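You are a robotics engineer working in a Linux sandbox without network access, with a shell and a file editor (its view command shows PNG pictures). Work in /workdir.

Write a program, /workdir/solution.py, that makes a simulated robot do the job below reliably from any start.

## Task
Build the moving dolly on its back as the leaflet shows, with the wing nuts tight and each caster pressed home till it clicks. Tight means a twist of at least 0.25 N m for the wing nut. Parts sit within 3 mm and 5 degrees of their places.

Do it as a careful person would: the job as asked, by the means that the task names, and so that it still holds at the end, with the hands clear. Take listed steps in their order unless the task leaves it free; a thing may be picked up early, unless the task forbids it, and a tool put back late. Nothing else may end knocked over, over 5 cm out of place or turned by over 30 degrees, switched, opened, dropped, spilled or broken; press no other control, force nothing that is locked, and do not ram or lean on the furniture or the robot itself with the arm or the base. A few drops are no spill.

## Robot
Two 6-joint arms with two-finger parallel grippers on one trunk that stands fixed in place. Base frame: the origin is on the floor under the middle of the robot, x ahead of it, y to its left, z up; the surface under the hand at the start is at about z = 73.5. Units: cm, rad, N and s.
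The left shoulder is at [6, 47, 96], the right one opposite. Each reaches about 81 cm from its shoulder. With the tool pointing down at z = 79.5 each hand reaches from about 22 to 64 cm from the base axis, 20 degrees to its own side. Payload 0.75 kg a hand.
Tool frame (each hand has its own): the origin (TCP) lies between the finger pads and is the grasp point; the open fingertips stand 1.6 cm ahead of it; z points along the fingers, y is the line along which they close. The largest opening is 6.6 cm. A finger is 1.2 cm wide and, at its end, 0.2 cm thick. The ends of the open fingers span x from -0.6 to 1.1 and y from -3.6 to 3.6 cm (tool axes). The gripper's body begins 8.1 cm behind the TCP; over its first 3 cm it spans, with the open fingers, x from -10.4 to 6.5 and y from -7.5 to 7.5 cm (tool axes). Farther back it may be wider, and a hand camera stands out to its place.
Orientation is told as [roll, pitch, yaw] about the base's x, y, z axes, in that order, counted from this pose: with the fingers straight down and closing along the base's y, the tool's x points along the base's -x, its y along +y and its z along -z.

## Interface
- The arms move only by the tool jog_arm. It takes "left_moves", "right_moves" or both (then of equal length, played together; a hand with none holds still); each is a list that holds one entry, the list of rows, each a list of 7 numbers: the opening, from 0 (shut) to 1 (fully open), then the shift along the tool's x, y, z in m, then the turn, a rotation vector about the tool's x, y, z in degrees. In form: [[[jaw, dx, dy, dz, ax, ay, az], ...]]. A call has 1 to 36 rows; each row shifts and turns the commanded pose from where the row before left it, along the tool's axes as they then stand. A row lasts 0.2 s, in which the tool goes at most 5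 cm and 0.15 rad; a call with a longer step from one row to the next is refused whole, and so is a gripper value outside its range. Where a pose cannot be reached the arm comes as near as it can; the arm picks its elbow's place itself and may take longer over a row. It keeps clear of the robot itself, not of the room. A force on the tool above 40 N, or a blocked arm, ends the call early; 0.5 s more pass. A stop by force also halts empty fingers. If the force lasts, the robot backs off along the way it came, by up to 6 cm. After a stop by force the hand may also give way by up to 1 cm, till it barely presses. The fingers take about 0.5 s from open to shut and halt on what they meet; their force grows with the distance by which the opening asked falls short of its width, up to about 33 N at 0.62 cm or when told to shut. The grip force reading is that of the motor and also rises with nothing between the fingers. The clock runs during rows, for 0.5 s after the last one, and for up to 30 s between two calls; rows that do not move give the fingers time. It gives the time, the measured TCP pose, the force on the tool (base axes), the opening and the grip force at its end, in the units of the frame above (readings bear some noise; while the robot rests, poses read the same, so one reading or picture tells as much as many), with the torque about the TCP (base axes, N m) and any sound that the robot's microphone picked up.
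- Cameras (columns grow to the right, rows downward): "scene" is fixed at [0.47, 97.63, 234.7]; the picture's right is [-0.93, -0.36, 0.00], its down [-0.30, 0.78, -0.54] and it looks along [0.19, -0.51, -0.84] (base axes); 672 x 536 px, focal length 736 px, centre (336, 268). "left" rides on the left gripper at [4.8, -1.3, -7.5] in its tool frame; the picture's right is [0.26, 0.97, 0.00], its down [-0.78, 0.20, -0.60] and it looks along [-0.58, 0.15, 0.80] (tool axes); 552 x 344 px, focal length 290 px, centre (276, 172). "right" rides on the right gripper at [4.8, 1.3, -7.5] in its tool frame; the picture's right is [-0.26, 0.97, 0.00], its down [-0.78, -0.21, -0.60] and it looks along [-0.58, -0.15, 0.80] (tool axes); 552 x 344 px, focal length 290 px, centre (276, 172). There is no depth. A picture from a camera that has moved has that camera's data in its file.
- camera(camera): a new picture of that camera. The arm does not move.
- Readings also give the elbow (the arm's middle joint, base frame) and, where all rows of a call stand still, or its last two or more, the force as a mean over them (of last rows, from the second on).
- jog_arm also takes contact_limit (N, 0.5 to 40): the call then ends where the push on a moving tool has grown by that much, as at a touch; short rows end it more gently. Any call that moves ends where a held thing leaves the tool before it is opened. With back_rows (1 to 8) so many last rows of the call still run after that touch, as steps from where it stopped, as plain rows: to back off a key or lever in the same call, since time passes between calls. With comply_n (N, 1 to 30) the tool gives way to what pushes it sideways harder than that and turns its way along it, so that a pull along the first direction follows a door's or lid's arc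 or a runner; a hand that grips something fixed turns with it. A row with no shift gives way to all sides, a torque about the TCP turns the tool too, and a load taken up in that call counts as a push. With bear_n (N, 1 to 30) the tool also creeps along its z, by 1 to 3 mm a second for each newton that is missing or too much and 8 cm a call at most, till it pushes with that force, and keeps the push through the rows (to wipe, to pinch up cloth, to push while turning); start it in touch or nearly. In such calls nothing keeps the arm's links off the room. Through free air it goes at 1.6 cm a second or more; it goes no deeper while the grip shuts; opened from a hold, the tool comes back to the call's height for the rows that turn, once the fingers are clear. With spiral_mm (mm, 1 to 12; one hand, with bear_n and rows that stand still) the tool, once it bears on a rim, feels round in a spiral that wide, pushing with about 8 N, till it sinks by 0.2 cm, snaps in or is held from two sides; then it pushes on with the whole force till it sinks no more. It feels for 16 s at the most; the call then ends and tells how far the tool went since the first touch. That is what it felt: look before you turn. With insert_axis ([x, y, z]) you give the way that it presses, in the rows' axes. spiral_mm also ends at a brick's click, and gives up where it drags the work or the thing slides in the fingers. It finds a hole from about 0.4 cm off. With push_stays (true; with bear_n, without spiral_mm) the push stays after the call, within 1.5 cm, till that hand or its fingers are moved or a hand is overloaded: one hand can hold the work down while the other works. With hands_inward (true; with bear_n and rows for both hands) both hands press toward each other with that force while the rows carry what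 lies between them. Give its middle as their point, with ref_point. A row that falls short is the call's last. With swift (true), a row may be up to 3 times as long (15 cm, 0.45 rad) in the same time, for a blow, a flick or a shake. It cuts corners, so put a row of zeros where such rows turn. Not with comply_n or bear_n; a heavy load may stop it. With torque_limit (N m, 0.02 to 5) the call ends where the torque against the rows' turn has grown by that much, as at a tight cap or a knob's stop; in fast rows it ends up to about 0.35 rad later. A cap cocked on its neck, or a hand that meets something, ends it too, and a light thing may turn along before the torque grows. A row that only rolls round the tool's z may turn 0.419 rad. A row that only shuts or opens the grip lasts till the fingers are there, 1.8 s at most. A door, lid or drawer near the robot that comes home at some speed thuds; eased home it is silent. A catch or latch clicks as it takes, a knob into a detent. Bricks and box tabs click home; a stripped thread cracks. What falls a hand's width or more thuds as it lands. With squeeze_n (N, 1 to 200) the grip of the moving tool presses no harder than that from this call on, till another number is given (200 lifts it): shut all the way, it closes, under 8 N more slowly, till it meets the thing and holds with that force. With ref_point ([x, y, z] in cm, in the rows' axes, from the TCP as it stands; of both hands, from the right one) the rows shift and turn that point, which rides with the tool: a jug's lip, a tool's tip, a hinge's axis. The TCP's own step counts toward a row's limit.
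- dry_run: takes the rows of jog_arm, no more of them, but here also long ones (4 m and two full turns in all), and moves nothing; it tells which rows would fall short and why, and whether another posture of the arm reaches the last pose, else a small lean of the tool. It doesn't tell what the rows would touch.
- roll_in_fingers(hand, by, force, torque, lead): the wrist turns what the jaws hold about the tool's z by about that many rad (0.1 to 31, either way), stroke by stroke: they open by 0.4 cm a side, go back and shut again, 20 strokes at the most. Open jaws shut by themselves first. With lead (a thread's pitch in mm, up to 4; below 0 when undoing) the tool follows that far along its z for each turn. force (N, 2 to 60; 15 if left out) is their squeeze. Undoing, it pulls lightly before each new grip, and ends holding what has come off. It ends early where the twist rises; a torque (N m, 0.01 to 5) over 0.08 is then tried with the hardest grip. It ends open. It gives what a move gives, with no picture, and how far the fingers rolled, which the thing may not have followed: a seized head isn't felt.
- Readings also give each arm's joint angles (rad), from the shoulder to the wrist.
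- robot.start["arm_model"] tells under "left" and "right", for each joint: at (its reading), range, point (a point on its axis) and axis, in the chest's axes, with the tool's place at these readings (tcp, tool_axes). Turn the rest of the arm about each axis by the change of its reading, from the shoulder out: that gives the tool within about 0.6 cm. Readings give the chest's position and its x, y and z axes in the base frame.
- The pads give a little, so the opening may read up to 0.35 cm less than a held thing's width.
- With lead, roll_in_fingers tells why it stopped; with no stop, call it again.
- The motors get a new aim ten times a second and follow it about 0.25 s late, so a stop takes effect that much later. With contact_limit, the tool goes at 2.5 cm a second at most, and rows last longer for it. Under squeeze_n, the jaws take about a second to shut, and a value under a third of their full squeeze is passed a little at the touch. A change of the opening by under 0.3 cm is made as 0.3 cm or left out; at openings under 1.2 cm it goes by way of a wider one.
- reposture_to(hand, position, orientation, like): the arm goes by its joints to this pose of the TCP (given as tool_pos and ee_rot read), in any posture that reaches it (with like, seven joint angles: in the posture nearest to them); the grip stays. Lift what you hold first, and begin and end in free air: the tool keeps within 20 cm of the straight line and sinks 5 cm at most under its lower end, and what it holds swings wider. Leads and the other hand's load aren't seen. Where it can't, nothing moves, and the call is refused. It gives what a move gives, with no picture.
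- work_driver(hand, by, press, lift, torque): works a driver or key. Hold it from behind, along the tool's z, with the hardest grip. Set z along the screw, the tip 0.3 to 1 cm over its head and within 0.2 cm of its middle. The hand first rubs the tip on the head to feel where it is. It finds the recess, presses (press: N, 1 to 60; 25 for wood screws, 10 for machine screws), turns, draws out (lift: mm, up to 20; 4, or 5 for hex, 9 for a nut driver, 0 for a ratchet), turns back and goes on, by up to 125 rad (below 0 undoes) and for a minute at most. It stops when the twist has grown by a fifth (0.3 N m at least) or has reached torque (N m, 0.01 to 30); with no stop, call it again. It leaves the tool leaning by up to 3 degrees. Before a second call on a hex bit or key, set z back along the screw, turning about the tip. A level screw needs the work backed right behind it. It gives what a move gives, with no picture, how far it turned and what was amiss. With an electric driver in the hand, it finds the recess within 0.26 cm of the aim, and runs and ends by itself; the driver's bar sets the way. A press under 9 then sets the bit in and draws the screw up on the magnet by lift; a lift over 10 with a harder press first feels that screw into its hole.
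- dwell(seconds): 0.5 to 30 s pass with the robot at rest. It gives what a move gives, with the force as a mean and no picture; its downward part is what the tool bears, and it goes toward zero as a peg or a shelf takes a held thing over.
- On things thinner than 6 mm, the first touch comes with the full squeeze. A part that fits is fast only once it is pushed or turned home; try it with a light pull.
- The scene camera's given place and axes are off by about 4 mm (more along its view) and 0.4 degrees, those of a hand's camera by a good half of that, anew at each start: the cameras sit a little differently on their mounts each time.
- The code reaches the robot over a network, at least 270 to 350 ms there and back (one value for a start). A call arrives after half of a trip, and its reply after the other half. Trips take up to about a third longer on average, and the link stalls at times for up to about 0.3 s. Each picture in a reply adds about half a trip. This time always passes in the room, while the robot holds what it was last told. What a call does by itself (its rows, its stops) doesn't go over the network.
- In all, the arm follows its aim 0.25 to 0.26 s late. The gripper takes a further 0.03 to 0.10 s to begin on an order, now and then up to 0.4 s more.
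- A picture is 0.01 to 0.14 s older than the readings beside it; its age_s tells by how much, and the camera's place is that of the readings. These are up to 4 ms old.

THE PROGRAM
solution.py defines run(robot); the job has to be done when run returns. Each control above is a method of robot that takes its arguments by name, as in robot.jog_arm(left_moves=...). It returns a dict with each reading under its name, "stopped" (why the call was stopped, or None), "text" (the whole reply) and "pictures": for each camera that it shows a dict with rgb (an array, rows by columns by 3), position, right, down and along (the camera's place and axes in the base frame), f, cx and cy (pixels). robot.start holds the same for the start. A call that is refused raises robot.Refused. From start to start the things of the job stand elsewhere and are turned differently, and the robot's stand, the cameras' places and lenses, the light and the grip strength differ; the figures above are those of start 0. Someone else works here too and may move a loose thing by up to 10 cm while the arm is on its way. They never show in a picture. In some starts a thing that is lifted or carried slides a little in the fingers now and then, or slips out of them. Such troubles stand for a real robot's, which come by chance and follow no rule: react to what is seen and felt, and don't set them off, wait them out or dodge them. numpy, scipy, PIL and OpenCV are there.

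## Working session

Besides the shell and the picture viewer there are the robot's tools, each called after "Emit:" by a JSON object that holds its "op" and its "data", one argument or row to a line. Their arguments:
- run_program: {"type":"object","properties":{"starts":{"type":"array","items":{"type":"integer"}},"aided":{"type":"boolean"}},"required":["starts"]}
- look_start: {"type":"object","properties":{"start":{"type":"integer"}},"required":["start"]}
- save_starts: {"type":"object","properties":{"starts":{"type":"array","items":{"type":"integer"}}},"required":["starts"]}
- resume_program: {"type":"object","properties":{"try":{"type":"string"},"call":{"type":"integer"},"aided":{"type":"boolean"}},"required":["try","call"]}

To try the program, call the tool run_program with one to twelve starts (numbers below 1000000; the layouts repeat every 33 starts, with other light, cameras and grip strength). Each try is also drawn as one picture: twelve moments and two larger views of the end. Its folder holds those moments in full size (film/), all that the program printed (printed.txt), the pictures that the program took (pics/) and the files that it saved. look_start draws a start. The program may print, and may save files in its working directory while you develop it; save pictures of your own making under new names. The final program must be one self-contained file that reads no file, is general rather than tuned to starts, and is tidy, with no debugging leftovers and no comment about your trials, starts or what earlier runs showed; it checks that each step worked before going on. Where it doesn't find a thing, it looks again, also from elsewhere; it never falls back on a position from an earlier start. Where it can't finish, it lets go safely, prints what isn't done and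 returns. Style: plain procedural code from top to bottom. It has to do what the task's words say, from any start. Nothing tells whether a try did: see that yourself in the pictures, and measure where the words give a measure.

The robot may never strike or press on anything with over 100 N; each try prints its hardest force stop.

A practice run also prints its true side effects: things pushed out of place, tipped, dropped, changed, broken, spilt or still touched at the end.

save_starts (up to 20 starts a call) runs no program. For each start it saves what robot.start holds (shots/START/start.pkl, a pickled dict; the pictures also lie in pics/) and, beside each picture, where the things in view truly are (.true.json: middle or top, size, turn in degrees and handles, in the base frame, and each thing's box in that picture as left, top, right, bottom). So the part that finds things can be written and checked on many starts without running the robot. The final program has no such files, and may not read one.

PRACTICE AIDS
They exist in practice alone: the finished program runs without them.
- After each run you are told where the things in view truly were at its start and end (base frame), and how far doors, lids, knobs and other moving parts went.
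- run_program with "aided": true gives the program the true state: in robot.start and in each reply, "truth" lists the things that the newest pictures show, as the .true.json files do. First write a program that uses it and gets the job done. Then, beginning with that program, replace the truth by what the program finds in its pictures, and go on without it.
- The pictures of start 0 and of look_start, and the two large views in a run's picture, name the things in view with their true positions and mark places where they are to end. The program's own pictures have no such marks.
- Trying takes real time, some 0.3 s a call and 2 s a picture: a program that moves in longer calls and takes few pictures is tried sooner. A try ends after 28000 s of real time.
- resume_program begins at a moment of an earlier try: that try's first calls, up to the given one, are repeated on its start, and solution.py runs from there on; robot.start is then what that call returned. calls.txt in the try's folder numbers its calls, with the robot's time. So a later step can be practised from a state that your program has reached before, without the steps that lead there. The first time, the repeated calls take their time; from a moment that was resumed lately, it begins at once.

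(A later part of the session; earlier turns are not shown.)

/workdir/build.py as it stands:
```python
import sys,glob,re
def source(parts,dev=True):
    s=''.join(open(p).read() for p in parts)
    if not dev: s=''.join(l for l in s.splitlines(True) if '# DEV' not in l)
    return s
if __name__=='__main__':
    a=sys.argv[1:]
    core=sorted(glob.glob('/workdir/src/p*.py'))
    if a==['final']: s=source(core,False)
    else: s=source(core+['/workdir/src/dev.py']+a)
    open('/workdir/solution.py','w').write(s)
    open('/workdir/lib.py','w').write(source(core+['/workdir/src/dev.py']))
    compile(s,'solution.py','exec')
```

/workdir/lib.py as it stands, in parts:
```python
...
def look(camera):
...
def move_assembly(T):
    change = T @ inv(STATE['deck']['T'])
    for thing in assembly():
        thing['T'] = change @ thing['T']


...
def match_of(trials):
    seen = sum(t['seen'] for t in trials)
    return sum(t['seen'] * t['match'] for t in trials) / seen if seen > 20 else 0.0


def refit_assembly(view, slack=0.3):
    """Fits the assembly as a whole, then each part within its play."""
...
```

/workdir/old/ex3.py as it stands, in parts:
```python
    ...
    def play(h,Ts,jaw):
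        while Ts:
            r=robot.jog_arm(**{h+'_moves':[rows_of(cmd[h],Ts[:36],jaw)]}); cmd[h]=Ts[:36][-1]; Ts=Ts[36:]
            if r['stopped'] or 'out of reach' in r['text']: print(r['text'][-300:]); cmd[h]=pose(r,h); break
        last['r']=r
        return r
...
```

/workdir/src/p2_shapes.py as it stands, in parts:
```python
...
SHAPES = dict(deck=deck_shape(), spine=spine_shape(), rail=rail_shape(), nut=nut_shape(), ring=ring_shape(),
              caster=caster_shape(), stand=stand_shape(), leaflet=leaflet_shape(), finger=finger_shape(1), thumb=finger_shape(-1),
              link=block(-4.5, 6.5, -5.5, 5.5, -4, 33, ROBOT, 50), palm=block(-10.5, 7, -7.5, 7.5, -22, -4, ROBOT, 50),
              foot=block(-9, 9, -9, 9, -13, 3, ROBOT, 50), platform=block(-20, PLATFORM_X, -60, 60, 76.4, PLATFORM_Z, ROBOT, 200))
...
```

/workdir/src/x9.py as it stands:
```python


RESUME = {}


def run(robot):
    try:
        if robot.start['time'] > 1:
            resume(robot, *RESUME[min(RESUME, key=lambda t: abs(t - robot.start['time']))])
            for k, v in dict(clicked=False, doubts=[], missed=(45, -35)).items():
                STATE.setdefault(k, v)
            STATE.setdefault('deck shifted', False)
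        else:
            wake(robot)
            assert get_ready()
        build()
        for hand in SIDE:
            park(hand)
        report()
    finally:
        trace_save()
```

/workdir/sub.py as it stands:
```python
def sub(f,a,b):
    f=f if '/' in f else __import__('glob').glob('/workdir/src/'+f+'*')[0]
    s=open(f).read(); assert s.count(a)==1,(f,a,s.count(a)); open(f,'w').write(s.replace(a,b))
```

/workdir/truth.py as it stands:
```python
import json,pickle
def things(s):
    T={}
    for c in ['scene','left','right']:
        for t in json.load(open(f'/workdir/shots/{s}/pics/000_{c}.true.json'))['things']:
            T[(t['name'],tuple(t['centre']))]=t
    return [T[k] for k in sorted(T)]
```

```bash
cd /workdir && cat src/p8*.py
```

```text
# ---------------------------------------------------------------- keeping track of the work

def refit(thing, view, slack):
    """Fits a loose thing anew, from near where it was."""
    trial = fit_loose(view, thing, slack)
    trace_view('refit', view, trial)  # DEV
    trace('moved', six_of(inv(thing['T']) @ trial['T']))  # DEV
    if matches(trial):
        thing['T'] = trial['T']
    return matches(trial)


def refit_grip(hand, view, slack=1.0):
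    """Fits how the part lies in the fingers, with more slack where it seems to have slid."""
    thing, trials = held_by(hand), []
    for scale in (slack, 2, 4):
        trial = dict(thing, T=view['tool'] @ thing['grip'])
        spread = scale * np.array([0.2, 0.06 + 0.06 / scale, 0.15, 0.03, 0.08, 0.03])
        fit([view], [trial], others_than(thing), [([trial], view['tool'] @ shift(*PINCH), spread)], (int(24 * scale), 8, 4, 2.5))
        trace_view('grip', view, trial)  # DEV
        trace('slid', six_of(TO_PINCH @ inv(view['tool']) @ trial['T'] @ inv(thing['grip']) @ shift(*PINCH)).round(3).tolist())  # DEV
        trials.append(trial)
        if trial['match'] > 0.72:
            break
    best = max(trials, key=merit)
    if matches(best):
        thing.update(grip=inv(view['tool']) @ best['T'], T=best['T'])
    return matches(best)


def fit_assembly(view, deck, slack):
    """Copies of the deck and its wooden and rubber parts, fitted as one from the given pose of the deck."""
    trials = [dict(t, T=deck if t['seat'] is None else deck @ t['seat']) for t in assembly() if t['kind'] not in ('nut', 'caster')]
    pivot = shift(*view['tool'][:2, 3], TABLE_Z + 3)
    fit([view], trials, others_than(*trials), [(trials, pivot, [slack, slack, 0.1, 0.003, 0.003, slack / 25])], (int(40 * slack) + 6, 8, 4))
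    return trials


def match_of(trials):
    seen = sum(t['seen'] for t in trials)
    return sum(t['seen'] * t['match'] for t in trials) / seen if seen > 20 else 0.0


def refit_assembly(view, slack=0.3):
    """Fits the assembly as a whole, then each part within its play."""
    level_assembly()
    tries = [fit_assembly(view, STATE['deck']['T'], slack)]
    if match_of(tries[0]) < 0.6:
        tries.append(fit_assembly(view, STATE['deck']['T'], 1.3))
    trials = max(tries, key=match_of)
    freedoms = [([t], t['T'], [PLAY_IN_SEAT[t['kind']]] * 2 + [0.02, 0.001, 0.001, PLAY_IN_SEAT[t['kind']] / 7]) for t in trials[1:]]
    fit([view], trials, others_than(*trials), freedoms + [(trials, trials[0]['T'], [0.1, 0.1, 0.05, 0.001, 0.001, 0.004])], (7, 4, 2.5))
    trace_view('assembly', view, *trials)  # DEV
    trace('deck moved', six_of(inv(STATE['deck']['T']) @ trials[0]['T']).round(3).tolist())  # DEV
    if match_of(trials) < 0.55:
        return False
    move_assembly(trials[0]['T'])
    for thing in assembly():
        thing['T'] = next((t['T'] for t in trials if t['name'] is thing['name']), thing['T'])
    return True


def stand_back(hand, point, distance=18):
    """Raises the hand to where its camera has the point well in view."""
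    heading = yaw_of(tool_of(hand) @ DOWN)
    poses = np.array([viewpoint(hand, point, distance + more, heading + turn, tilt) for more in (0, 4)
                      for turn in np.arange(-6, 7) * 0.4 for tilt in (0, 0.25, -0.25, 0.5, -0.5)])
    q = joints_for(hand, poses)
    cost = abs(q - STATE[hand]['q']) @ [2, 2, 1, 1, 1, 0.6] + 100 * ~in_range(q)
    cost += 100 * (path_gaps(room_for(steep=1), hand, q, FULL_OPEN) < 2)
    return travel(hand, poses[cost.argmin()], None if held_by(hand) else FULL_OPEN)


def find_assembly(hand):
    """Looks for the deck from higher up, where it is not where it was."""
    for distance in (24, 31):
        deck = STATE['deck']['T']
        stand_back(hand, apply(deck, (-5 * SIDE[hand], 0, 3)), distance)
        view = look(hand)
        if refit_assembly(view, 0.6):
            return True
        places = RANDOM.uniform(-1, 1, (200, 3)) * [10, 10, 0.3]
        tries = [fit_assembly(view, deck @ shift(x, y) @ rz(turn), 1.5) for x, y, turn in places]
        move_assembly(max(tries, key=lambda trials: sum(map(merit, trials)))[0]['T'])
        if refit_assembly(view, 0.6):
            return True
        move_assembly(deck)
    return False


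def holds(hand):
    """Whether the fingers still hold their part; if not, it has to be looked for."""
    thing, arm = held_by(hand), STATE[hand]
    if thing and not (arm['grasp'] > 1.5 and abs(arm['width'] - thing['width'] + 0.1) < 0.55):
        trace('LOST', thing['kind'])  # DEV
        forget(thing)
        work_jaws(hand, min(arm['width'] + 1, FULL_OPEN), squeeze_n=200)
        glide(hand, tool_of(hand) @ shift(z=-BACK_OFF))
    return held_by(hand) is not None


# ---------------------------------------------------------------- taking and setting down

SQUEEZE = dict(spine=200, rail=200, nut=200, ring=4, caster=200)


def take(move):
    """Picks a thing up as planned. False where it lies otherwise than the plan had it, or doesn't come along."""
    thing, hand, opening = move['thing'], move['hand'], move['opening']
    grasp, planned = move['grasp'] @ rolled(move['roll']), thing['T']
    take_turn(hand)
    if not travel(hand, planned @ grasp @ shift(z=-BACK_OFF), FULL_OPEN):
        return False
    view = look(hand)
    take_in(view)
    if not any(t is thing for t in STATE['things']) or not refit(thing, view, 0.5):
        forget(thing)
        return False
    if apart(thing['T'] @ grasp, planned @ grasp) > 2 or np.isinf(pose_costs(room_for(thing), hand, thing['T'] @ grasp, opening, -0.1)):
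        trace('REPLAN')  # DEV
        return False
    glide(hand, thing['T'] @ grasp @ shift(z=-2.6), opening=opening)
    if not refit(thing, look(hand), 0.2):
        forget(thing)
        return False
    nudge(hand, thing['T'] @ grasp @ shift(z=-1.3))
    settle(hand, thing['T'] @ grasp @ shift(z=-1.3), across=0.2, height=0.6, tries=2)
    nudge(hand, thing['T'] @ grasp)
    if not settle(hand, thing['T'] @ grasp, across=0.15, height=0.17, tries=3):
        glide(hand, tool_of(hand) @ shift(z=-BACK_OFF))
        return False
    work_jaws(hand, 0, squeeze_n=SQUEEZE[thing['kind']])
    grip = rolled(move['roll']) @ inv(tool_of(hand)) @ thing['T']
    thing.update(held=hand, width=move['width'], grip=shift(y=-(grip @ move['grasp'] @ inv(TO_PINCH))[1, 3]) @ grip)
    if not holds(hand):
        return False
    glide(hand, shift(z=BACK_OFF) @ tool_of(hand))
    if holds(hand) and not refit_grip(hand, look(hand)):
        glide(hand, shift(z=0.2 - BACK_OFF) @ tool_of(hand))
        let_go(hand)
        forget(thing)
    return holds(hand)


def let_go(hand):
    thing = held_by(hand)
    thing['held'] = None
    work_jaws(hand, min(thing['width'] + 1.0, FULL_OPEN), squeeze_n=200)
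    glide(hand, tool_of(hand) @ shift(z=-BACK_OFF))


def set_down(hand, place=None):
    """Lays the held part down at the given place or, where the grip doesn't allow that, at another."""
    thing, room = held_by(hand), room_for()
    kind, costs = thing['kind'], np.array([np.inf])
    for places in ([] if place is None else [place[None]]) + [spare_places(room, kind)[0]]:
        places = (places[:, None] @ ALIKE[kind]).reshape(-1, 4, 4)
        costs = pose_costs(room, hand, places @ inv(thing['grip']), min(thing['width'] + 0.8, FULL_OPEN), -0.1)
        if np.isfinite(costs.min()):
            break
    else:
        return lower_here(hand)
    place = places[costs.argmin()]
    travel(hand, shift(z=3) @ place @ inv(thing['grip']))
    if not holds(hand):
        return
    refit_grip(hand, look(hand))
    T = place @ inv(thing['grip'])
    glide(hand, shift(z=1) @ T)
    nudge(hand, shift(z=0.1) @ T)
    if tool_of(hand)[2, 3] > T[2, 3] + 0.25:
        nudge(hand, T)
    if holds(hand):
        thing['T'] = shift(*thing['T'][:2, 3] - place[:2, 3]) @ place
        let_go(hand)
        if not refit(thing, look(hand), 0.4):
            forget(thing)


def lower_here(hand):
    """Lets the held part down onto whatever is under it, in whatever attitude it has."""
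    thing = held_by(hand)
    points = apply(thing['T'], CLOUDS[thing['kind']])
    glide(hand, shift(z=0.1 - (points[:, 2] - room_for()['tops'][cells_of(points)]).min()) @ tool_of(hand), 0.5)
    let_go(hand)
    forget(thing)


def set_fingertips(thing, point, by=(0, 0, 0)):
    """Brings shut fingertips to a point by a thing, leaning so that they can go on by so much. Returns the hand."""
    leans = (ALL_ROUND[:, None] @ ry(np.radians([0, 12, -12, 24, -24, 36, -36])) @ DOWN @ shift(-0.3, 0, -1.59)).reshape(-1, 4, 4)
    fixed = thing['seat'] is not None or thing is STATE['deck']
    tools, before, after = shift(*apply(thing['T'], point)) @ leans, room_for(), room_for(*assembly() if fixed else [thing])
    costs = np.array([pose_costs(before, hand, tools, 0) + pose_costs(after, hand, shift(*by) @ tools, 0) for hand in SIDE])
    h, k = np.unravel_index(costs.argmin(), costs.shape)
    hand = list(SIDE)[h]
    trace('tips', hand, costs.min(), np.degrees(PI - lean_of(leans[k])))  # DEV
    if np.isinf(costs.min()):
        return None
    take_turn(hand)
    travel(hand, tools[k] @ shift(z=-BACK_OFF), FULL_OPEN)
    if not (refit_assembly(look(hand), 0.5) if fixed else refit(thing, look(hand), 0.5)):
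        return None
    T = shift(*apply(thing['T'], point)) @ leans[k]
    work_jaws(hand, 0)
    glide(hand, T @ shift(z=-1.2))
    nudge(hand, T)
    settle(hand, T, across=0.2, tries=2)
    return hand


def slide(thing, point, by, force=0):
    """Slides a thing by so much along the table, with fingertips beside it or, given a force, on its top."""
    hand = set_fingertips(thing, point, by)
    if hand:
        if force:
            stroke(hand, (0, 0, -0.5), force)
        stroke(hand, by, force)
        ease(hand)
        glide(hand, tool_of(hand) @ shift(z=-BACK_OFF))
        work_jaws(hand, FULL_OPEN)
    return hand


def shift_deck(distance):
    """Pushes the deck away by its near edge, or draws it closer by the seated spine."""
    deck = STATE['deck']
    way = deck['T'][:3, 1] * np.sign(distance)
    hand = slide(deck, (0, -13.7, 0.8) if distance > 0 else (0, 2.7, DECK_TOP + 0.6), way * (abs(distance) + 0.9))
    if hand:
        move_assembly(shift(*way * abs(distance)) @ deck['T'])
        find_assembly(hand)


def free_spine(spine):
    """Draws the spine out from under the robot's platform, after making room for that where the deck is in the way."""
    wanted = np.clip(23.5 - spine['T'][0, 3], 1.5, 6)
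    gap = -apply(inv(STATE['deck']['T']), spine['T'][:3, 3])[1] - 14
    if gap < wanted + 1.5 and not STATE['deck shifted']:
        STATE['deck shifted'] = True
        shift_deck(min(wanted + 2 - gap, 3.3))
        gap = -apply(inv(STATE['deck']['T']), spine['T'][:3, 3])[1] - 14
    by = np.array([np.clip(gap - 2, 1, wanted), 0, 0])
    hand = slide(spine, (0, 0.5 * np.sign(spine['T'][0, 1]), 1.3), by, 9)
    if hand:
        spine['T'] = shift(*by * 0.7) @ spine['T']
        stand_back(hand, spine['T'][:3, 3], 24)
        if not refit(spine, look(hand), 1.5):
            forget(spine)


# ---------------------------------------------------------------- seating parts

# How far over its seat a part first meets what it goes on, and the point of it that has to line up.
ENTRY = dict(spine=PEG_TOP - DECK_TOP, rail=STUD_TOP - DECK_TOP, nut=STUD_TOP - DECK_TOP - RAIL_TOP, ring=BOSS_TOP - RAIL_TOP,
             caster=STEM - COLLAR)
MATING = dict(spine=(0, 0, -0.8), rail=(0, 0, 0), nut=(0, 0, 0), ring=(0, 0, -0.7), caster=(0, 0, -STEM))
# How low a part has to be brought before it is let go.
LOW_ENOUGH = dict(spine=0.3, rail=0.4, ring=0.3, caster=0.85)
PLAY_IN_SEAT = dict(spine=0.04, rail=0.1, ring=0.1)


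def off_seat(thing, seat):
    return six_of(inv(seat_at(thing['kind'], seat)) @ thing['T'])


def astray(thing, seat):
    """How far the farthest point of a part is from its place; a round part may be turned as it likes."""
    off, points = inv(seat_at(thing['kind'], seat)) @ thing['T'], CLOUDS[thing['kind']]
    if ALIKE_IN_SEAT[thing['kind']] is ALL_ROUND:
        off = off @ rz(-yaw_of(off))
    return np.linalg.norm(apply(off, points) - points, axis=1).max()


def over_seat(thing, seat, height):
    """The tool's pose that has the held part so high over its seat, and the point of the tool that has to be there."""
    return shift(z=height) @ seat_at(thing['kind'], seat) @ inv(thing['grip']), apply(thing['grip'], MATING[thing['kind']])


def line_up(hand, seat):
    """Brings the held part just over its seat. Returns the seat, turned as the part is to sit in it, or None."""
    thing = held_by(hand)
    kind = thing['kind']
    seats = seat @ ALIKE_IN_SEAT[kind]
    tools = seat_at(kind, seat) @ ALIKE_IN_SEAT[kind] @ inv(thing['grip'])
    costs = pose_costs(room_for(), hand, tools, min(thing['width'] + 0.8, FULL_OPEN), -0.2)
    if kind == 'nut':
        costs += 3 * abs(joints_for(hand, tools)[:, 5] - 2.3 * SIDE[hand])
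    trace('seat cost', costs.min().round(1))  # DEV
    seat = seats[costs.argmin()]
    if np.isinf(costs.min()) or not travel(hand, over_seat(thing, seat, ENTRY[kind] + 3)[0]):
        return None
    for height, slack in ((1.5, 0.5), (0.7, 0.15), (0.7, 0.1)):
        if not holds(hand):
            return None
        view = look(hand)
        if not refit_grip(hand, view, slack * 2):
            return None
        if not refit_assembly(view, slack):
            find_assembly(hand)
            return None
        T, point = over_seat(thing, seat, ENTRY[kind] + height)
        if height < 1 and np.linalg.norm(six_of(inv(T) @ tool_of(hand))[3:] * [1, 1, 1.5]) < 0.02:
            nudge(hand, T, point)
            break
        glide(hand, T, 0.7)
    for height in (0.5, 0.35, 0.25):
        if np.hypot(*(apply(tool_of(hand), point) - apply(T, point))[:2]) > 0.07:
            nudge(hand, over_seat(thing, seat, ENTRY[kind] + height)[0], point)
    return seat if holds(hand) else None


def pressing(hand):
    """How hard the tool presses down beyond what friction reads as."""
    return STATE[hand]['force'][2] + load_of(hand) - 3.0


def feel_round(hand):
    down = tool_of(hand)[:3, :3].T @ [0, 0, -1]
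    send(hand, np.zeros((3, 6)), bear_n=6, spiral_mm=5, insert_axis=down.tolist())


def wiggle(hand):
    """Circles and twists the held part a little, to free it where it binds."""
    order, angles = STATE[hand]['order'], np.arange(17) * PI / 4
    size = np.sin(np.linspace(0, PI, 17)) ** 0.5
    poses = shift(0.2 * size * np.cos(angles), 0.2 * size * np.sin(angles)) @ level_at(order) @ rz(0.035 * size * np.sin(1.5 * angles))
    poses = poses @ inv(level_at(order)) @ order
    send(hand, six_of(inv(poses[:-1]) @ poses[1:]), touching=True)


def lower_in(hand, seat):
    """Lowers the held part onto its pins, feeling for them where it rests on their ends, and looks whether it is down."""
    thing = held_by(hand)
    entry, low = ENTRY[thing['kind']], LOW_ENOUGH[thing['kind']]
    nudge(hand, *over_seat(thing, seat, entry - 0.4), 0.2, touching=True)
    remedies = [feel_round, wiggle]
    for _ in range(12):
        height = off_seat(thing, seat)[2]
        trace('lower', off_seat(thing, seat).round(3).tolist(), round(pressing(hand), 1))  # DEV
        if not holds(hand):
            return False
        if height < low:
            break
        if pressing(hand) < 4:
            shove(hand, np.array([0, 0, -min(height, 0.35 if height > entry - 0.5 else 0.9)]), 0.3, touching=True)
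        elif remedies:
            remedies.pop(0 if height > entry - 0.45 else -1)(hand)
        else:
            break
    view = look(hand)
    refit_grip(hand, view)
    refit_assembly(view, 0.3)
    trace('down', off_seat(thing, seat).round(3).tolist(), round(astray(thing, seat), 2))  # DEV
    return astray(thing, seat) < low + 0.5


def press_till_click(hand):
    for force in (11, 16, 21, 26, 31):
        if STATE['clicked'] or not stroke(hand, (0, 0, 0), force):
            break
    ease(hand)


def inspect(hand, thing, seat):
    """Looks how a part that was let go sits, and counts it to the assembly if it is in its place."""
    released = thing['T']
    thing['T'] = seat_at(thing['kind'], seat)
    stand_back(hand, thing['T'][:3, 3])
    view = look(hand)
    if not refit_assembly(view, 0.3) and find_assembly(hand):
        view = look(hand)
    home = seat_at(thing['kind'], seat)
    if ALIKE_IN_SEAT[thing['kind']] is ALL_ROUND:
        home = home @ rz(yaw_of(inv(home) @ released))
    trials = [fit_loose(view, dict(thing, T=home), 0.1, 0.2 if thing['kind'] in ('nut', 'caster') else 0.01, 0.01),
              fit_loose(view, dict(thing, T=released), 0.4, 0.1, 0.08)]
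    best = max(trials, key=lambda t: t['match'] + 0.05 * (t is trials[0]))
    for t in trials:  # DEV
        trace('inspect', off_seat(t, seat).round(3).tolist(), '%.2f/%.0f astray %.2f' % (t['match'], t['seen'], astray(t, seat)))  # DEV
    trace_view('inspect', view, trials[-1])  # DEV
    thing['T'] = best['T']
    if not matches(best):
        forget(thing)
    elif astray(best, seat) < (0.7 if thing['kind'] == 'caster' else 0.4):
        thing['seat'] = seat
    return thing['seat'] is not None


# ---------------------------------------------------------------- screwing a wing nut down

PITCH, TIGHT = 0.125, 0.45
# The openings that clear and that catch the wings, the angle at which the fingers meet these, and the run-up.
WIDE, NARROW, CATCH, RUN_UP = 5.8, 2.7, 1.0, 0.75


def wrist_roll(hand):
    return -SIDE[hand] * STATE[hand]['q'][5]


def start_nut(hand, seat):
    """Sets the held nut on its stud and gives it the first turn. Returns how high it should stand."""
    nut = held_by(hand)
    nudge(hand, *over_seat(nut, seat, ENTRY['nut'] - 0.15), 0.15, touching=True)
    for _ in range(4):
        trace('lower', off_seat(nut, seat).round(3).tolist(), round(pressing(hand), 1))  # DEV
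        if pressing(hand) > 2.5:
            break
        shove(hand, np.array([0, 0, -0.2]), 0.1, touching=True)
    roll(hand, min(PI + 0.6, 2.9 - wrist_roll(hand)), 0.25, touching=True)
    trace('started', off_seat(nut, seat).round(3).tolist(), round(pressing(hand), 1))  # DEV
    nut['held'] = None
    ease(hand)
    work_jaws(hand, WIDE)


def nut_height(hand, nut, seat):
    """How high the nut stands on its stud by a fresh look, or None where it isn't on it."""
    view = look(hand)
    refit_assembly(view, 0.3)
    stud = seat_at('nut', seat)
    nut['T'] = shift(*stud[:2, 3], stud[2, 3] + off_seat(nut, seat)[2].clip(0, ENTRY['nut'])) @ rz(yaw_of(nut['T']))
    best = max((fit_loose(view, dict(nut, T=nut['T'] @ rz(turn)), 0.08, 0.15, 0.02) for turn in (0, 0.3, -0.3)), key=merit)
    trace_view('nut', view, best)  # DEV
    trace('nut', six_of(inv(nut['T']) @ best['T']).round(3).tolist(), 'height %.2f' % off_seat(best, seat)[2])  # DEV
    return off_seat(best, seat)[2] if matches(best) else None


def centre_on(hand, seat):
    """Sets the open fingers upright round the stud, at the height of the wings."""
    T = shift(z=2.94) @ level_at(seat_at('nut', seat)) @ rz(yaw_of(tool_of(hand) @ DOWN)) @ DOWN
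    if lean_of(tool_of(hand) @ DOWN) > 0.05:
        glide(hand, T, 0.5)
    if apart(tool_of(hand), T) > 0.22:
        settle(hand, T, across=0.15, height=0.2, tries=2)
        ease(hand)


def tighten(hand):
    """Turns on in small steps while the twist rises."""
    for _ in range(9):
        if abs(STATE[hand]['torque'][2]) > TIGHT or wrist_roll(hand) > 3.0:
            break
        roll(hand, 0.035, touching=True)
    return abs(STATE[hand]['torque'][2]) > TIGHT


def screw_down(hand, nut, seat):
    """Pushes the wings round with the parted fingers, half a turn a stroke, till the nut is tight."""
    height, tight = ENTRY['nut'] - PITCH / 2, False
    for count in range(22):
        if count % 3 == 0 and nut_height(hand, nut, seat) is None:
            break
        centre_on(hand, seat)
        wings = yaw_of(inv(tool_of(hand)) @ nut['T'])
        roll(hand, (wrist_roll(hand) + wings + CATCH - RUN_UP + 2.9) % PI - 2.9 - wrist_roll(hand), opening=WIDE)
        begun = wrist_roll(hand)
        reply = roll(hand, min(PI + RUN_UP, 2.7 - begun), 0.4 if height > 0.24 else 0.085, opening=NARROW, torque_limit=0.15, touching=True)
        tight = bool(reply['stopped']) and tighten(hand)
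        height -= (wrist_roll(hand) - begun - RUN_UP) / (2 * PI) * PITCH
        nut['T'] = shift(z=max(height, 0)) @ level_at(seat_at('nut', seat)) @ rz(yaw_of(tool_of(hand) @ rz(-CATCH)))
        trace('stroke', count, 'height %.2f' % height, tight)  # DEV
        roll(hand, -0.3, 0.15, touching=True)
        work_jaws(hand, WIDE)
        if tight:
            break
    glide(hand, shift(z=BACK_OFF) @ tool_of(hand))
    return tight
```

```bash
cd /workdir && cat mock.py && python3 build.py src/x9.py && (timeout 500 python3 mock.py 3 2>&1 | tail -20)
```

```text
"""A crude stand-in for the robot: perfect joints, ray-cast pictures, things stick to shut fingers."""
import sys,runpy,pickle,os
import numpy as np, cv2
import lib as L
from scipy.spatial.transform import Rotation
from truth import things
class Robot:
    class Refused(Exception): pass
    def __init__(s,start):
        s.start=pickle.load(open(f'/workdir/shots/{start}/start.pkl','rb')); s.start['truth']=things(start)
        s.things=L.truth_things(things(start)); s.t=0; s.calls=0; s.pics=0
        s.T={h:L.frame(Rotation.from_euler('xyz',s.start[h+'_ee_rot']).as_matrix(),s.start[h+'_tool_pos'])@L.DOWN for h in L.SIDE}
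        s.w={h:6.6 for h in L.SIDE}; s.C=dict(s.T); s.scene=dict(s.start['pictures']['scene'])
        s.start['pictures']={h:s.camera(h)['pictures'][h] for h in s.start['pictures']}
    def reply(s):
        r=dict(time=s.t,stopped=None,text='')
        for h in L.SIDE:
            r.update({h+'_tool_pos':s.T[h][:3,3].round(2).tolist(),h+'_ee_rot':Rotation.from_matrix((s.T[h]@L.DOWN)[:3,:3]).as_euler('xyz').round(3).tolist(),h+'_width':s.w[h],h+'_force':[0,0,0],h+'_wrist_torque':[0,0,0],h+'_grasp_force':30*any(t['held']==h for t in s.things)})
        return r
    def jog_arm(s,left_moves=None,right_moves=None,**kw):
        s.calls+=1
        for h,m in (('left',left_moves),('right',right_moves)):
            if not m: continue
            assert 1<=len(m[0])<=36
            for row in m[0]:
                six=np.r_[np.array(row[1:4])*100,np.radians(row[4:])]
                assert 0<=row[0]<=1 and np.linalg.norm(six[:3])<=5 and (np.linalg.norm(six[3:])<=.15 or (abs(six[:5]).max()<1e-9 and abs(six[5])<=.419)),row
                s.C[h]=s.C[h]@L.motion(six); s.t+=.2; qc=L.inverse(h,s.C[h]); s.T[h]=L.forward(h,L.inverse(h,s.T[h]).clip(qc-L.PLAY*1.2,qc+L.PLAY*1.2))
                held=[t for t in s.things if t['held']==h]
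                if held and row[0]*6.6>held[0]['width']: held[0]['held']=None; held=[]
                if not held and row[0]*6.6<s.w[h]:
                    for t in s.things:
                        ys=np.arange(-s.w[h]/2,s.w[h]/2,.05)
                        if t['kind'] not in L.STEPS or row[0]>0: continue
                        ys=ys[L.depth_in(t['kind'],L.apply(L.inv(t['T'])@s.T[h],[(.3,y,1.14) for y in ys]))>-.03]
                        if len(ys)>3:
                            t.update(held=h,grip=L.shift(0,-(ys[0]+ys[-1])/2)@L.inv(s.T[h])@t['T'],width=ys[-1]-ys[0]); held=[t]; break
                s.w[h]=held[0]['width']-.1 if held else row[0]*6.6
                for t in held: t['T']=s.T[h]@t['grip']
        s.t+=.8
        return s.reply()
    def camera(s,camera):
        s.pics+=1
        if camera=='scene': p=dict(s.scene); shape=(536,672); extra=[]
        else:
            T=s.T[camera]@L.told_mount(camera); shape=(344,552); extra=L.fingers_at(s.T[camera],s.w[camera])
            p=dict(position=T[:3,3],right=T[:3,0],down=T[:3,1],along=T[:3,2],f=290.3,cx=276,cy=172)
        p['rgb']=np.zeros(shape+(3,),np.uint8); v=L.view_of(p)
        px=np.stack(np.meshgrid(np.arange(shape[1]),np.arange(shape[0])),-1).reshape(-1,2)
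        d,stuff,face,_=L.cast(v['T'][:3,3],L.rays_of(v,px),s.things+extra)
        t=L.TINT[stuff]; face[stuff==0]=[0,0,1]
        g=t[:,0]-(t[:,1]-t[:,2])/3+np.log(.7+.3*face[:,2].clip(0)+.1*face[:,0])
        im=185*np.exp(np.c_[g+t[:,1],g,g-t[:,2]]).reshape(shape+(3,))
        p['rgb']=(cv2.GaussianBlur(im,(0,0),.6)+np.random.normal(0,1.5,im.shape)).clip(0,255).astype(np.uint8)
        return dict(pictures={camera:p},truth=[])
if __name__=='__main__':
    os.makedirs('/tmp/mock',exist_ok=True); os.system('rm -f /tmp/mock/*'); os.chdir('/tmp/mock')
    r=Robot(int(sys.argv[1])); runpy.run_path('/workdir/solution.py')['run'](r); print('calls',r.calls,'pics',r.pics,'time',r.t)
Not done: 4 of the 4 wing nuts not mounted; 4 of the 4 bumper rings not mounted; 4 of the 4 casters not mounted
calls 453 pics 339 time 1289.000000000105
```

Emit:
{"op": "run_program", "data": {
  "starts": [3,12],
  "aided": true
}}

```text
start 3: the program ran to its end; ended at 615 s after 250 calls; force stops 1, the hardest at 40 N; side effects: none; picture: runs/020_start3/film.png
truly, at the start (base frame, cm): dolly deck middle [47.0, 3.0, 76.1], turned -90.0 degrees; dolly spine middle [28.0, 5.4, 74.3], turned -85.0 degrees; dolly rail middle [47.2, 30.4, 75.7], turned 98.0 degrees; dolly rail middle [53.8, 50.1, 75.7], turned -132.0 degrees; bumper ring middle [60.9, -49.6, 74.2], turned -67.0 degrees; bumper ring middle [42.9, -28.9, 74.2], turned -96.0 degrees; bumper ring middle [51.8, -29.2, 74.2], turned -90.0 degrees; bumper ring middle [63.2, -24.6, 74.2], turned -29.0 degrees; wing nut middle [28.8, -22.1, 74.7], turned 13.0 degrees; stem caster middle [29.9, -47.4, 75.1], turned 169.0 degrees; stem caster middle [41.2, -44.4, 75.2], turned -129.0 degrees; wing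 nut middle [54.2, -48.0, 74.7], turned -93.0 degrees; stem caster middle [52.6, -20.5, 75.1], turned 27.0 degrees; wing nut middle [72.3, -33.9, 74.7], turned 62.0 degrees; stem caster middle [58.6, -37.0, 78.6], turned 90.0 degrees; caster stand middle [47.5, -38.0, 75.2], turned -90.0 degrees
truly, at the end (base frame, cm): dolly deck middle [47.0, 3.0, 76.1], turned -90.0 degrees; dolly spine middle [42.2, 13.9, 77.8], turned 29.0 degrees; dolly rail middle [47.2, 30.4, 75.7], turned 98.0 degrees; dolly rail middle [53.8, 50.1, 75.7], turned -132.0 degrees; bumper ring middle [60.9, -49.6, 74.2], turned -67.0 degrees; bumper ring middle [42.9, -28.9, 74.2], turned -96.0 degrees; bumper ring middle [51.8, -29.2, 74.2], turned -90.0 degrees; bumper ring middle [63.2, -24.6, 74.2], turned -29.0 degrees; wing nut middle [28.8, -22.1, 74.7], turned 13.0 degrees; stem caster middle [29.9, -47.4, 75.1], turned 169.0 degrees; wing nut middle [36.2, -26.4, 74.7], turned -129.0 degrees; stem caster middle [41.2, -44.4, 75.2], turned -129.0 degrees; wing nut middle [54.2, -48.0, 74.7], turned -93.0 degrees; stem caster middle [52.6, -20.5, 75.1], turned 27.0 degrees; wing nut middle [72.3, -33.9, 74.7], turned 62.0 degrees; stem caster middle [58.6, -37.0, 78.6], turned 90.0 degrees
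Not done: 1 of the 1 spine not mounted; 2 of the 2 rails not mounted; 4 of the 4 wing nuts not mounted; 4 of the 4 bumper rings not mounted; 4 of the 4 casters not mounted

start 12: the program ran to its end; ended at 383 s after 174 calls; force stops 0; side effects: none; picture: runs/020_start12/film.png
truly, at the start (base frame, cm): dolly deck middle [47.5, 4.7, 76.1], turned -85.0 degrees; dolly spine middle [29.7, 5.8, 74.3], turned -92.0 degrees; dolly rail middle [45.4, 34.5, 75.7], turned -84.0 degrees; dolly rail middle [46.4, 44.4, 75.7], turned 84.0 degrees; bumper ring middle [32.9, -30.0, 74.2], turned -95.0 degrees; bumper ring middle [41.5, -30.5, 74.2], turned -94.0 degrees; bumper ring middle [56.6, -29.2, 74.2], turned 180.0 degrees; bumper ring middle [73.2, -36.8, 74.2], turned 93.0 degrees; wing nut middle [26.4, -18.8, 74.7], turned -98.0 degrees; stem caster middle [53.6, -46.8, 75.1], turned 80.0 degrees; wing nut middle [66.0, -29.1, 74.7], turned 41.0 degrees; stem caster middle [35.7, -48.2, 75.1], turned -87.0 degrees; wing nut middle [55.7, -20.5, 74.7], turned -37.0 degrees; stem caster middle [42.1, -21.2, 75.1], turned -5.0 degrees; wing nut middle [73.7, -29.1, 74.7], turned 58.0 degrees; stem caster middle [50.4, -28.5, 75.1], turned -83.0 degrees
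truly, at the end (base frame, cm): dolly deck middle [47.5, 4.7, 76.1], turned -85.0 degrees; dolly spine middle [40.6, 15.8, 76.8], turned -26.0 degrees; dolly rail middle [45.4, 34.5, 75.7], turned -84.0 degrees; dolly rail middle [46.4, 44.4, 75.7], turned 84.0 degrees; bumper ring middle [32.9, -30.0, 74.2], turned -95.0 degrees; bumper ring middle [41.5, -30.5, 74.2], turned -94.0 degrees; bumper ring middle [56.6, -29.2, 74.2], turned 180.0 degrees; bumper ring middle [73.2, -36.8, 74.2], turned 93.0 degrees; wing nut middle [26.4, -18.8, 74.7], turned -98.0 degrees; stem caster middle [53.6, -46.8, 75.1], turned 80.0 degrees; wing nut middle [66.0, -29.1, 74.7], turned 41.0 degrees; stem caster middle [35.7, -48.2, 75.1], turned -87.0 degrees; wing nut middle [55.7, -20.5, 74.7], turned -37.0 degrees; stem caster middle [42.1, -21.2, 75.1], turned -5.0 degrees; wing nut middle [73.7, -29.1, 74.7], turned 58.0 degrees; stem caster middle [50.4, -28.5, 75.1], turned -83.0 degrees
Not done: 1 of the 1 spine not mounted; 2 of the 2 rails not mounted; 4 of the 4 wing nuts not mounted; 4 of the 4 bumper rings not mounted; 4 of the 4 casters not mounted
```

```bash
cd /workdir && ls runs | tail -5 && awk '/STATE surveyed/{f=1} f' runs/020_start3/trace.txt | grep -v "^refit\|^view .* take_in" | cut -c1-200 | head -120
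```

```text
019_start3
019_start32
019_start6
020_start12
020_start3
STATE surveyed call 107
PLAN spine [28.36  5.62 74.31] left cost 1.3 width 3.0 roll 0.00 lean 10 None
travel right 0 0 2.0 13
   r322 [27.09 -51.82 100.32] off[0.10 0.17 0.28] w6.59/0 F[5 -1 2] Mz0.04 [-1.0 1.1] 
travel left 0 0 1.33 23
   l327 [28.36 4.11 79.65] off[-0.08 -0.08 -0.01] w6.59/0 F[-3 7 2] Mz0.07 [1.0 -0.8] 
rejected caster [23.38  9.72 75.45] score 0.64 match 0.30 seen 44 doubt 0.48 lean 96
view 51 refit spine 1.00/143
moved [-0.01 -0.    0.02  0.    0.    0.  ]
   l330 [28.50 4.36 78.57] off[-0.04 -0.13 0.43] w4.39/0 F[1 -1 3] Mz0.04 [1.0 1.1] 
view 52 refit spine 1.00/91
moved [-0.04 -0.02 -0.01  0.   -0.   -0.  ]
   l332 [28.48 4.84 77.01] off[0.04 -0.09 0.27] w4.39/0 F[0 -0 2] Mz0.01 [1.0 0.9] 
nudged [-0.02  0.09  0.16]
   l334 [28.49 4.91 75.47] off[0.03 -0.13 0.08] w4.39/0 F[1 -1 1] Mz0.01 [0.5 0.5] 
nudged [-0.   -0.06 -0.1 ]
   l336 [28.50 4.94 75.44] off[0.00 -0.00 0.00] w2.92/30 F[1 -1 6] Mz-0.01 [1.3 1.3] 
   l337 [28.60 5.00 79.94] off[0.04 0.08 -0.10] w2.92/30 F[1 -1 -6] Mz0.00 [-0.8 -1.0] 
view 53 grip spine 0.98/63
slid [-0.039, 0.018, 0.046, 0.006, -0.005, 0.002]
seat cost 1.5
travel left 89 0.25 0.92 33
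   l345 [47.62 3.54 81.92] off[0.03 -0.04 0.48] w2.92/30 F[1 -1 2] Mz0.01 [1.0 1.1] 
view 54 grip spine 0.95/62
slid [0.018, -0.013, -0.018, -0.0, 0.002, -0.001]
view 55 assembly deck 0.97/35
deck moved [-0.186, -0.044, -0.016, -0.0, 0.0, 0.003]
   l347 [47.33 3.83 79.79] off[0.07 -0.05 0.28] w2.92/30 F[0 -1 2] Mz-0.06 [1.1 1.1] 
view 56 grip spine 0.97/62
slid [0.026, -0.009, -0.015, -0.002, -0.001, 0.0]
view 57 assembly deck 0.00/0
deck moved [-0.0, 0.0, 0.0, -0.0, -0.0, 0.0]
travel left 0 0 0.4 7
   l350 [47.67 7.72 93.26] off[0.17 -0.10 -0.41] w2.92/30 F[10 -10 -1] Mz0.03 [-0.6 1.0] 
view 58 assembly deck 1.00/33
deck moved [0.081, 0.016, -0.019, -0.0, 0.0, -0.002]
seat cost 1.2
travel left 0 0 0.92 5
   l353 [47.51 3.45 82.08] off[0.06 -0.06 0.71] w2.92/30 F[-10 8 -0] Mz-0.01 [1.0 -0.3] 
view 59 grip spine 0.97/62
slid [-0.025, 0.008, 0.009, 0.003, 0.002, 0.0]
view 60 assembly deck 1.00/35
deck moved [-0.034, 0.001, 0.005, 0.0, 0.0, 0.001]
   l355 [47.35 3.54 79.78] off[-0.17 -0.04 -0.13] w2.92/29 F[-8 8 -0] Mz-0.01 [0.9 -0.6] 
view 61 grip spine 0.97/62
slid [0.026, -0.009, -0.013, -0.002, -0.001, -0.0]
view 62 assembly deck 0.00/0
deck moved [0.0, 0.0, 0.0, -0.0, 0.0, 0.0]
travel left 0 0 0.4 7
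   l358 [47.56 7.46 93.65] off[0.11 -0.11 -0.02] w2.92/30 F[10 -9 -2] Mz0.06 [-0.9 0.6] 
view 63 assembly deck 1.00/32
deck moved [0.034, 0.016, -0.021, -0.0, 0.0, -0.002]
seat cost 1.3
travel left 0 0 0.92 7
   l361 [47.38 3.60 81.51] off[-0.13 -0.01 0.08] w2.92/30 F[-10 8 0] Mz-0.02 [1.0 -0.3] 
view 64 grip spine 0.98/62
slid [-0.002, 0.005, 0.003, 0.002, 0.0, 0.0]
view 65 assembly deck 0.90/30
deck moved [-0.124, -0.054, 0.0, 0.0, 0.0, 0.003]
   l363 [47.36 3.73 79.90] off[0.06 -0.10 0.26] w2.92/30 F[1 -1 1] Mz0.01 [1.0 1.1] 
view 66 grip spine 0.97/62
slid [0.021, -0.007, -0.01, -0.001, -0.001, 0.0]
view 67 assembly deck 0.00/0
deck moved [-0.0, 0.0, 0.0, -0.0, -0.0, 0.0]
travel left 0 0 0.4 7
   l366 [47.59 7.64 93.47] off[0.11 -0.08 -0.20] w2.92/30 F[12 -9 -1] Mz0.07 [-0.5 1.1] 
view 68 assembly deck 1.00/32
deck moved [0.143, 0.045, -0.031, 0.0, 0.0, -0.003]
seat cost 1.4
travel left 0 0 0.92 6
   l369 [47.34 3.70 82.05] off[-0.16 0.15 0.70] w2.92/30 F[-9 9 0] Mz-0.02 [1.1 -0.2] 
view 69 grip spine 0.95/62
slid [-0.035, 0.009, 0.018, 0.003, 0.001, 0.0]
view 70 assembly deck 0.95/38
deck moved [0.015, -0.016, 0.008, -0.0, 0.0, 0.001]
   l371 [47.43 3.54 79.98] off[0.04 0.02 0.07] w2.92/30 F[-9 8 0] Mz-0.03 [1.0 -0.2] 
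view 71 grip spine 0.97/62
slid [0.02, -0.009, -0.012, -0.001, -0.0, -0.0]
view 72 assembly deck 0.00/0
deck moved [0.0, -0.0, 0.0, 0.0, 0.0, 0.0]
travel left 0 0 0.4 7
   l374 [47.54 7.62 93.44] off[0.06 -0.02 -0.25] w2.92/30 F[10 -10 -2] Mz0.06 [-0.7 1.0] 
view 73 assembly deck 1.00/31
deck moved [-0.036, 0.004, -0.013, -0.0, 0.0, -0.001]
travel left 0 0 0.37 11
   l378 [43.19 14.24 80.44] off[0.17 -0.18 0.31] w2.92/30 F[1 -2 3] Mz-0.01 [1.1 1.3] 
view 74 grip spine 0.98/62
slid [-0.044, 0.013, 0.009, 0.003, -0.014, 0.002]
   l380 [43.15 14.42 78.86] off[0.23 -0.08 0.78] w2.95/30 F[-7 7 16] Mz-0.09 [2.2 2.0] 
   l382 [43.21 14.41 78.33] off[0.08 0.21 0.91] w2.95/30 F[-2 2 0] Mz0.07 [1.0 0.6] stopped in row 4 (left hand): the force on the tool passed its limit at 40 N (the readings are from after the 
nudged [0.28 0.06 1.08]
   l383 [43.31 14.25 78.35] off[0.19 -0.00 1.08] w2.95/30 F[-12 11 12] Mz0.00 [1.9 1.2] 
nudged [ 0.39 -0.11  1.2 ]
   l384 [43.28 13.99 77.70] off[0.16 -0.15 -0.02] w4.03/0 F[-0 1 1] Mz0.00 [0.5 0.1] 
   l386 [43.82 14.32 82.20] off[-0.26 -0.01 -0.35] w4.03/0 F[1 -1 -4] Mz0.06 [-0.8 -0.9] 
view 75 refit spine 0.58/149
moved [ 0.01  0.13  0.    0.01 -0.   -0.02]
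MISHAPS 1
travel left 0 0 2.0 7
   l389 [39.20 10.14 95.36] off[0.10 0.23 -0.05] w6.59/0 F[1 -0 -4] Mz0.05 [-1.0 -1.1] 
rejected spine [47.78 17.12 76.09] score 1.37 match 0.45 seen 173 doubt 0.22 lean 0
travel left 0 0 2.0 5
   l392 [38.45 6.64 98.32] off[-0.01 -0.03 -0.00] w6.59/0 F[-7 8 -3] Mz-0.04 [0.9 -1.0] 
rejected spine [47.99 17.42 76.09] score 1.38 match 0.57 seen 203 doubt 0.25 lean 0
rejected nut [47.87 27.05 73.51] score 0.81 match 0.35 seen 70 doubt 0.16 lean 0
travel left 0 0 2.0 7
   l396 [22.17 4.38 98.81] off[-0.13 -0.10 0.05] w6.59/0 F[2 -10 0] Mz0.02 [-1.0 0.8] 
found spine [42.83 13.95 76.11] score 1.48 match 0.79 seen 280 doubt 0.08 lean 0
rejected caster [16.61 24.44 75.46] score 0.56 match 0.30 seen 63 doubt 0.32 lean 92
rejected nut [22.56 25.21 73.5 ] score 1.22 match 0.42 seen 61 doubt 0.12 lean 0
rejected nut [22.34 21.79 73.51] score 1.00 match 0.43 seen 63 doubt 0.13 lean 0
PLAN spine [42.83 13.95 76.11] left cost 1.6 width 3.0 roll 0.00 lean 10 None
travel left 0 0 1.57 25
   l404 [43.62 14.38 82.06] off[0.03 0.01 0.25] w6.59/0 F[-2 1 3] Mz-0.04 [1.0 0.5] 
rejected caster [27.13  8.64 75.42] score 0.89 match 0.06 seen 66 doubt 0.32 lean 96
rejected caster [27.07 15.52 75.41] score 0.73 match 0.22 seen 55 doubt 0.35 lean 96
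rejected caster [17.23  1.82 75.49] score 0.49 match 0.34 seen 111 doubt 0.50 lean 93
rejected caster [18.81 14.69 75.35] score 0.45 match 0.16 seen 85 doubt 0.57 lean 100
view 80 refit spine 0.48/112
moved [-0.2   0.16  0.01 -0.    0.    0.01]
```

```bash
cd /workdir && python3 mont.py v/a.png 2 0.9 runs/020_start3/f055.jpg runs/020_start3/f057.jpg runs/020_start3/f058.jpg runs/020_start3/f075.jpg && sed -n 1,40p mont.py
```

```text
import sys,glob
from PIL import Image, ImageDraw
def mont(files,out,cols=3,scale=1.0,crop=None):
    ims=[Image.open(f).convert('RGB') for f in files]
    if crop: ims=[i.crop(crop) for i in ims]
    ims=[i.resize((int(i.width*scale),int(i.height*scale)),Image.LANCZOS) for i in ims]
    w=max(i.width for i in ims);h=max(i.height for i in ims)
    W=Image.new('RGB',(w*cols,h*((len(ims)+cols-1)//cols)))
    for k,i in enumerate(ims):
        ImageDraw.Draw(i).text((3,3),files[k].split('/')[-1],fill=(255,255,0))
        W.paste(i,((k%cols)*w,(k//cols)*h))
    W.save(out)
if __name__=='__main__':
    mont(sys.argv[4:],sys.argv[1],int(sys.argv[2]),float(sys.argv[3]))
```

View /workdir/v/a.png

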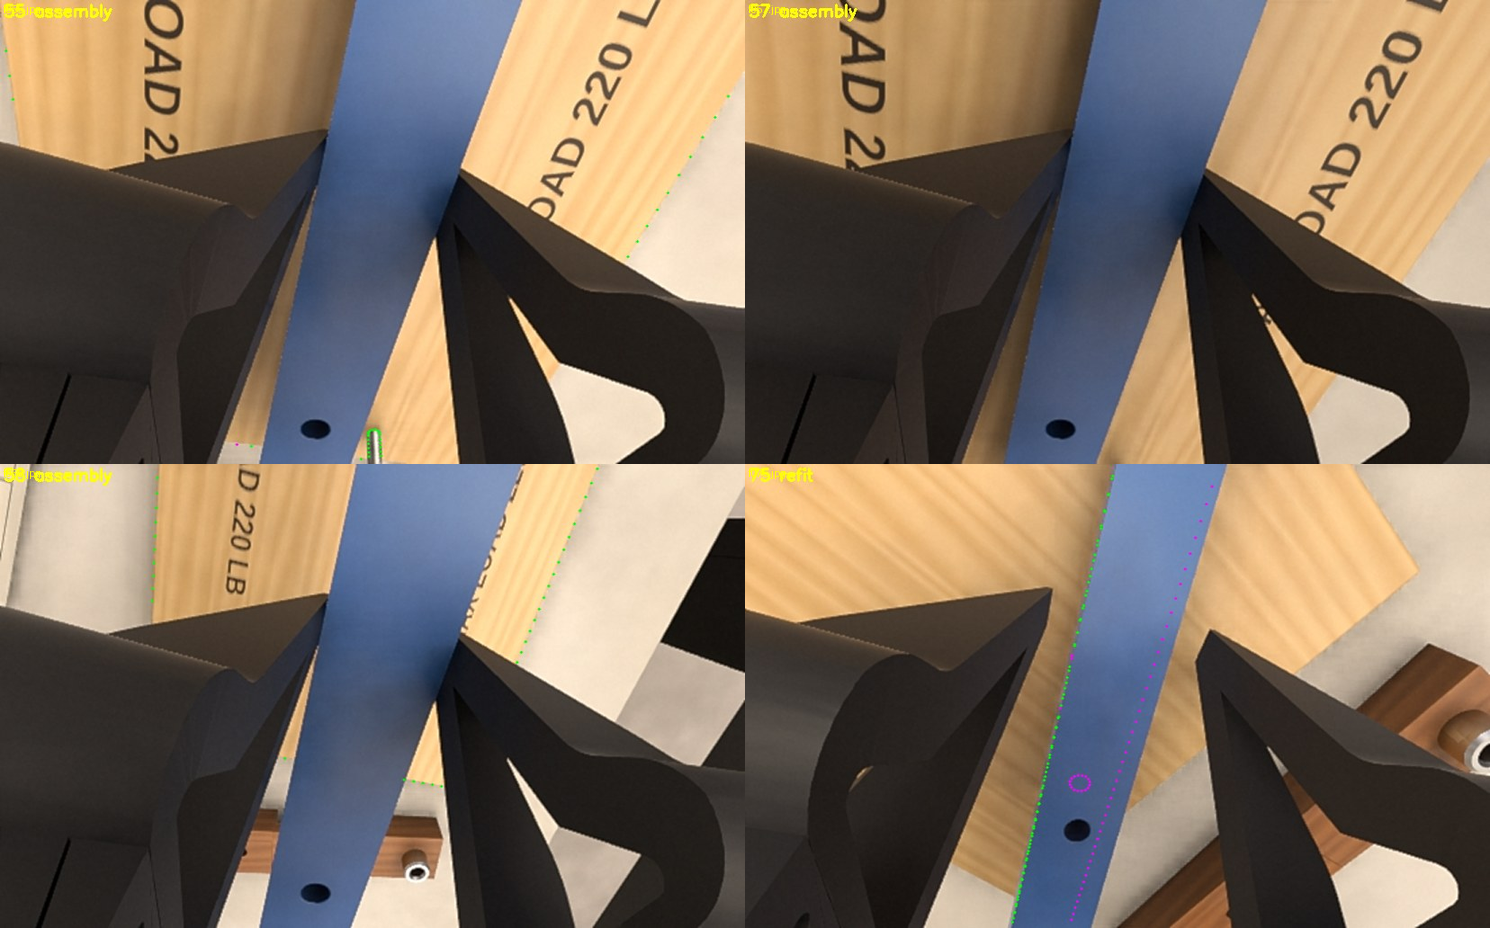

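```bash
cd /workdir && cat sub.py && python3 - <<'E'
from sub import sub
sub('p8','''    seen = sum(t['seen'] for t in trials)
    return sum(t['seen'] * t['match'] for t in trials) / seen if seen > 20 else 0.0
''','''    """The share of the edges that are found; with hardly any in view, nothing speaks against the poses."""
    return (sum(t['seen'] * t['match'] for t in trials) + 8) / (sum(t['seen'] for t in trials) + 8)
''')
sub('p8','''def refit_assembly(view, slack=0.3):
    """Fits the assembly as a whole, then each part within its play."""''','''def refit_assembly(view, slack=0.3, least=0):
    """Fits the assembly as a whole, then each part within its play. False where the view doesn't bear it out."""''')
sub('p8','''    trials = max(tries, key=match_of)
''','''    trials = max(tries, key=lambda trials: sum(map(merit, trials)))
''')
sub('p8','''    if match_of(trials) < 0.55:
        return False
''','''    if match_of(trials) < 0.6 or sum(t['seen'] for t in trials) < least:
        return False
''')
sub('p8','''        view = look(hand)
        if refit_assembly(view, 0.6):
            return True
        places''','''        view = look(hand)
        if refit_assembly(view, 0.6, 25):
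            return True
        places''')
sub('p8','''        if refit_assembly(view, 0.6):
            return True
        move_assembly(deck)''','''        if refit_assembly(view, 0.6, 25):
            return True
        move_assembly(deck)''')
sub('p4','''    points = np.vstack([s['points'] for s in SHAPES[kind]])
''','''    points = np.vstack([s['points'] for s in SHAPES[kind]])
    points = np.vstack([points, points * dict(spine=(1, 0, 1), rail=(0, 1, 1)).get(kind, 1)])
''')
E
python3 build.py src/x9.py; grep -n "STATE surveyed" runs/020_start*/trace.txt; sed -n '107p;108p' runs/020_start3/calls.txt | cut -c1-100; grep -c . runs/020_start12/calls.txt; head -3 runs/020_start12/calls.txt | cut -c1-200
```

```text
def sub(f,a,b):
    f=f if '/' in f else __import__('glob').glob('/workdir/src/'+f+'*')[0]
    s=open(f).read(); assert s.count(a)==1,(f,a,s.count(a)); open(f,'w').write(s.replace(a,b))
runs/020_start12/trace.txt:310:STATE surveyed call 85
runs/020_start3/trace.txt:391:STATE surveyed call 107
107 316.2 s camera
108 321.6 s jog_arm
174
1 4.4 s jog_arm
2 7.7 s jog_arm
3 8.1 s camera
```

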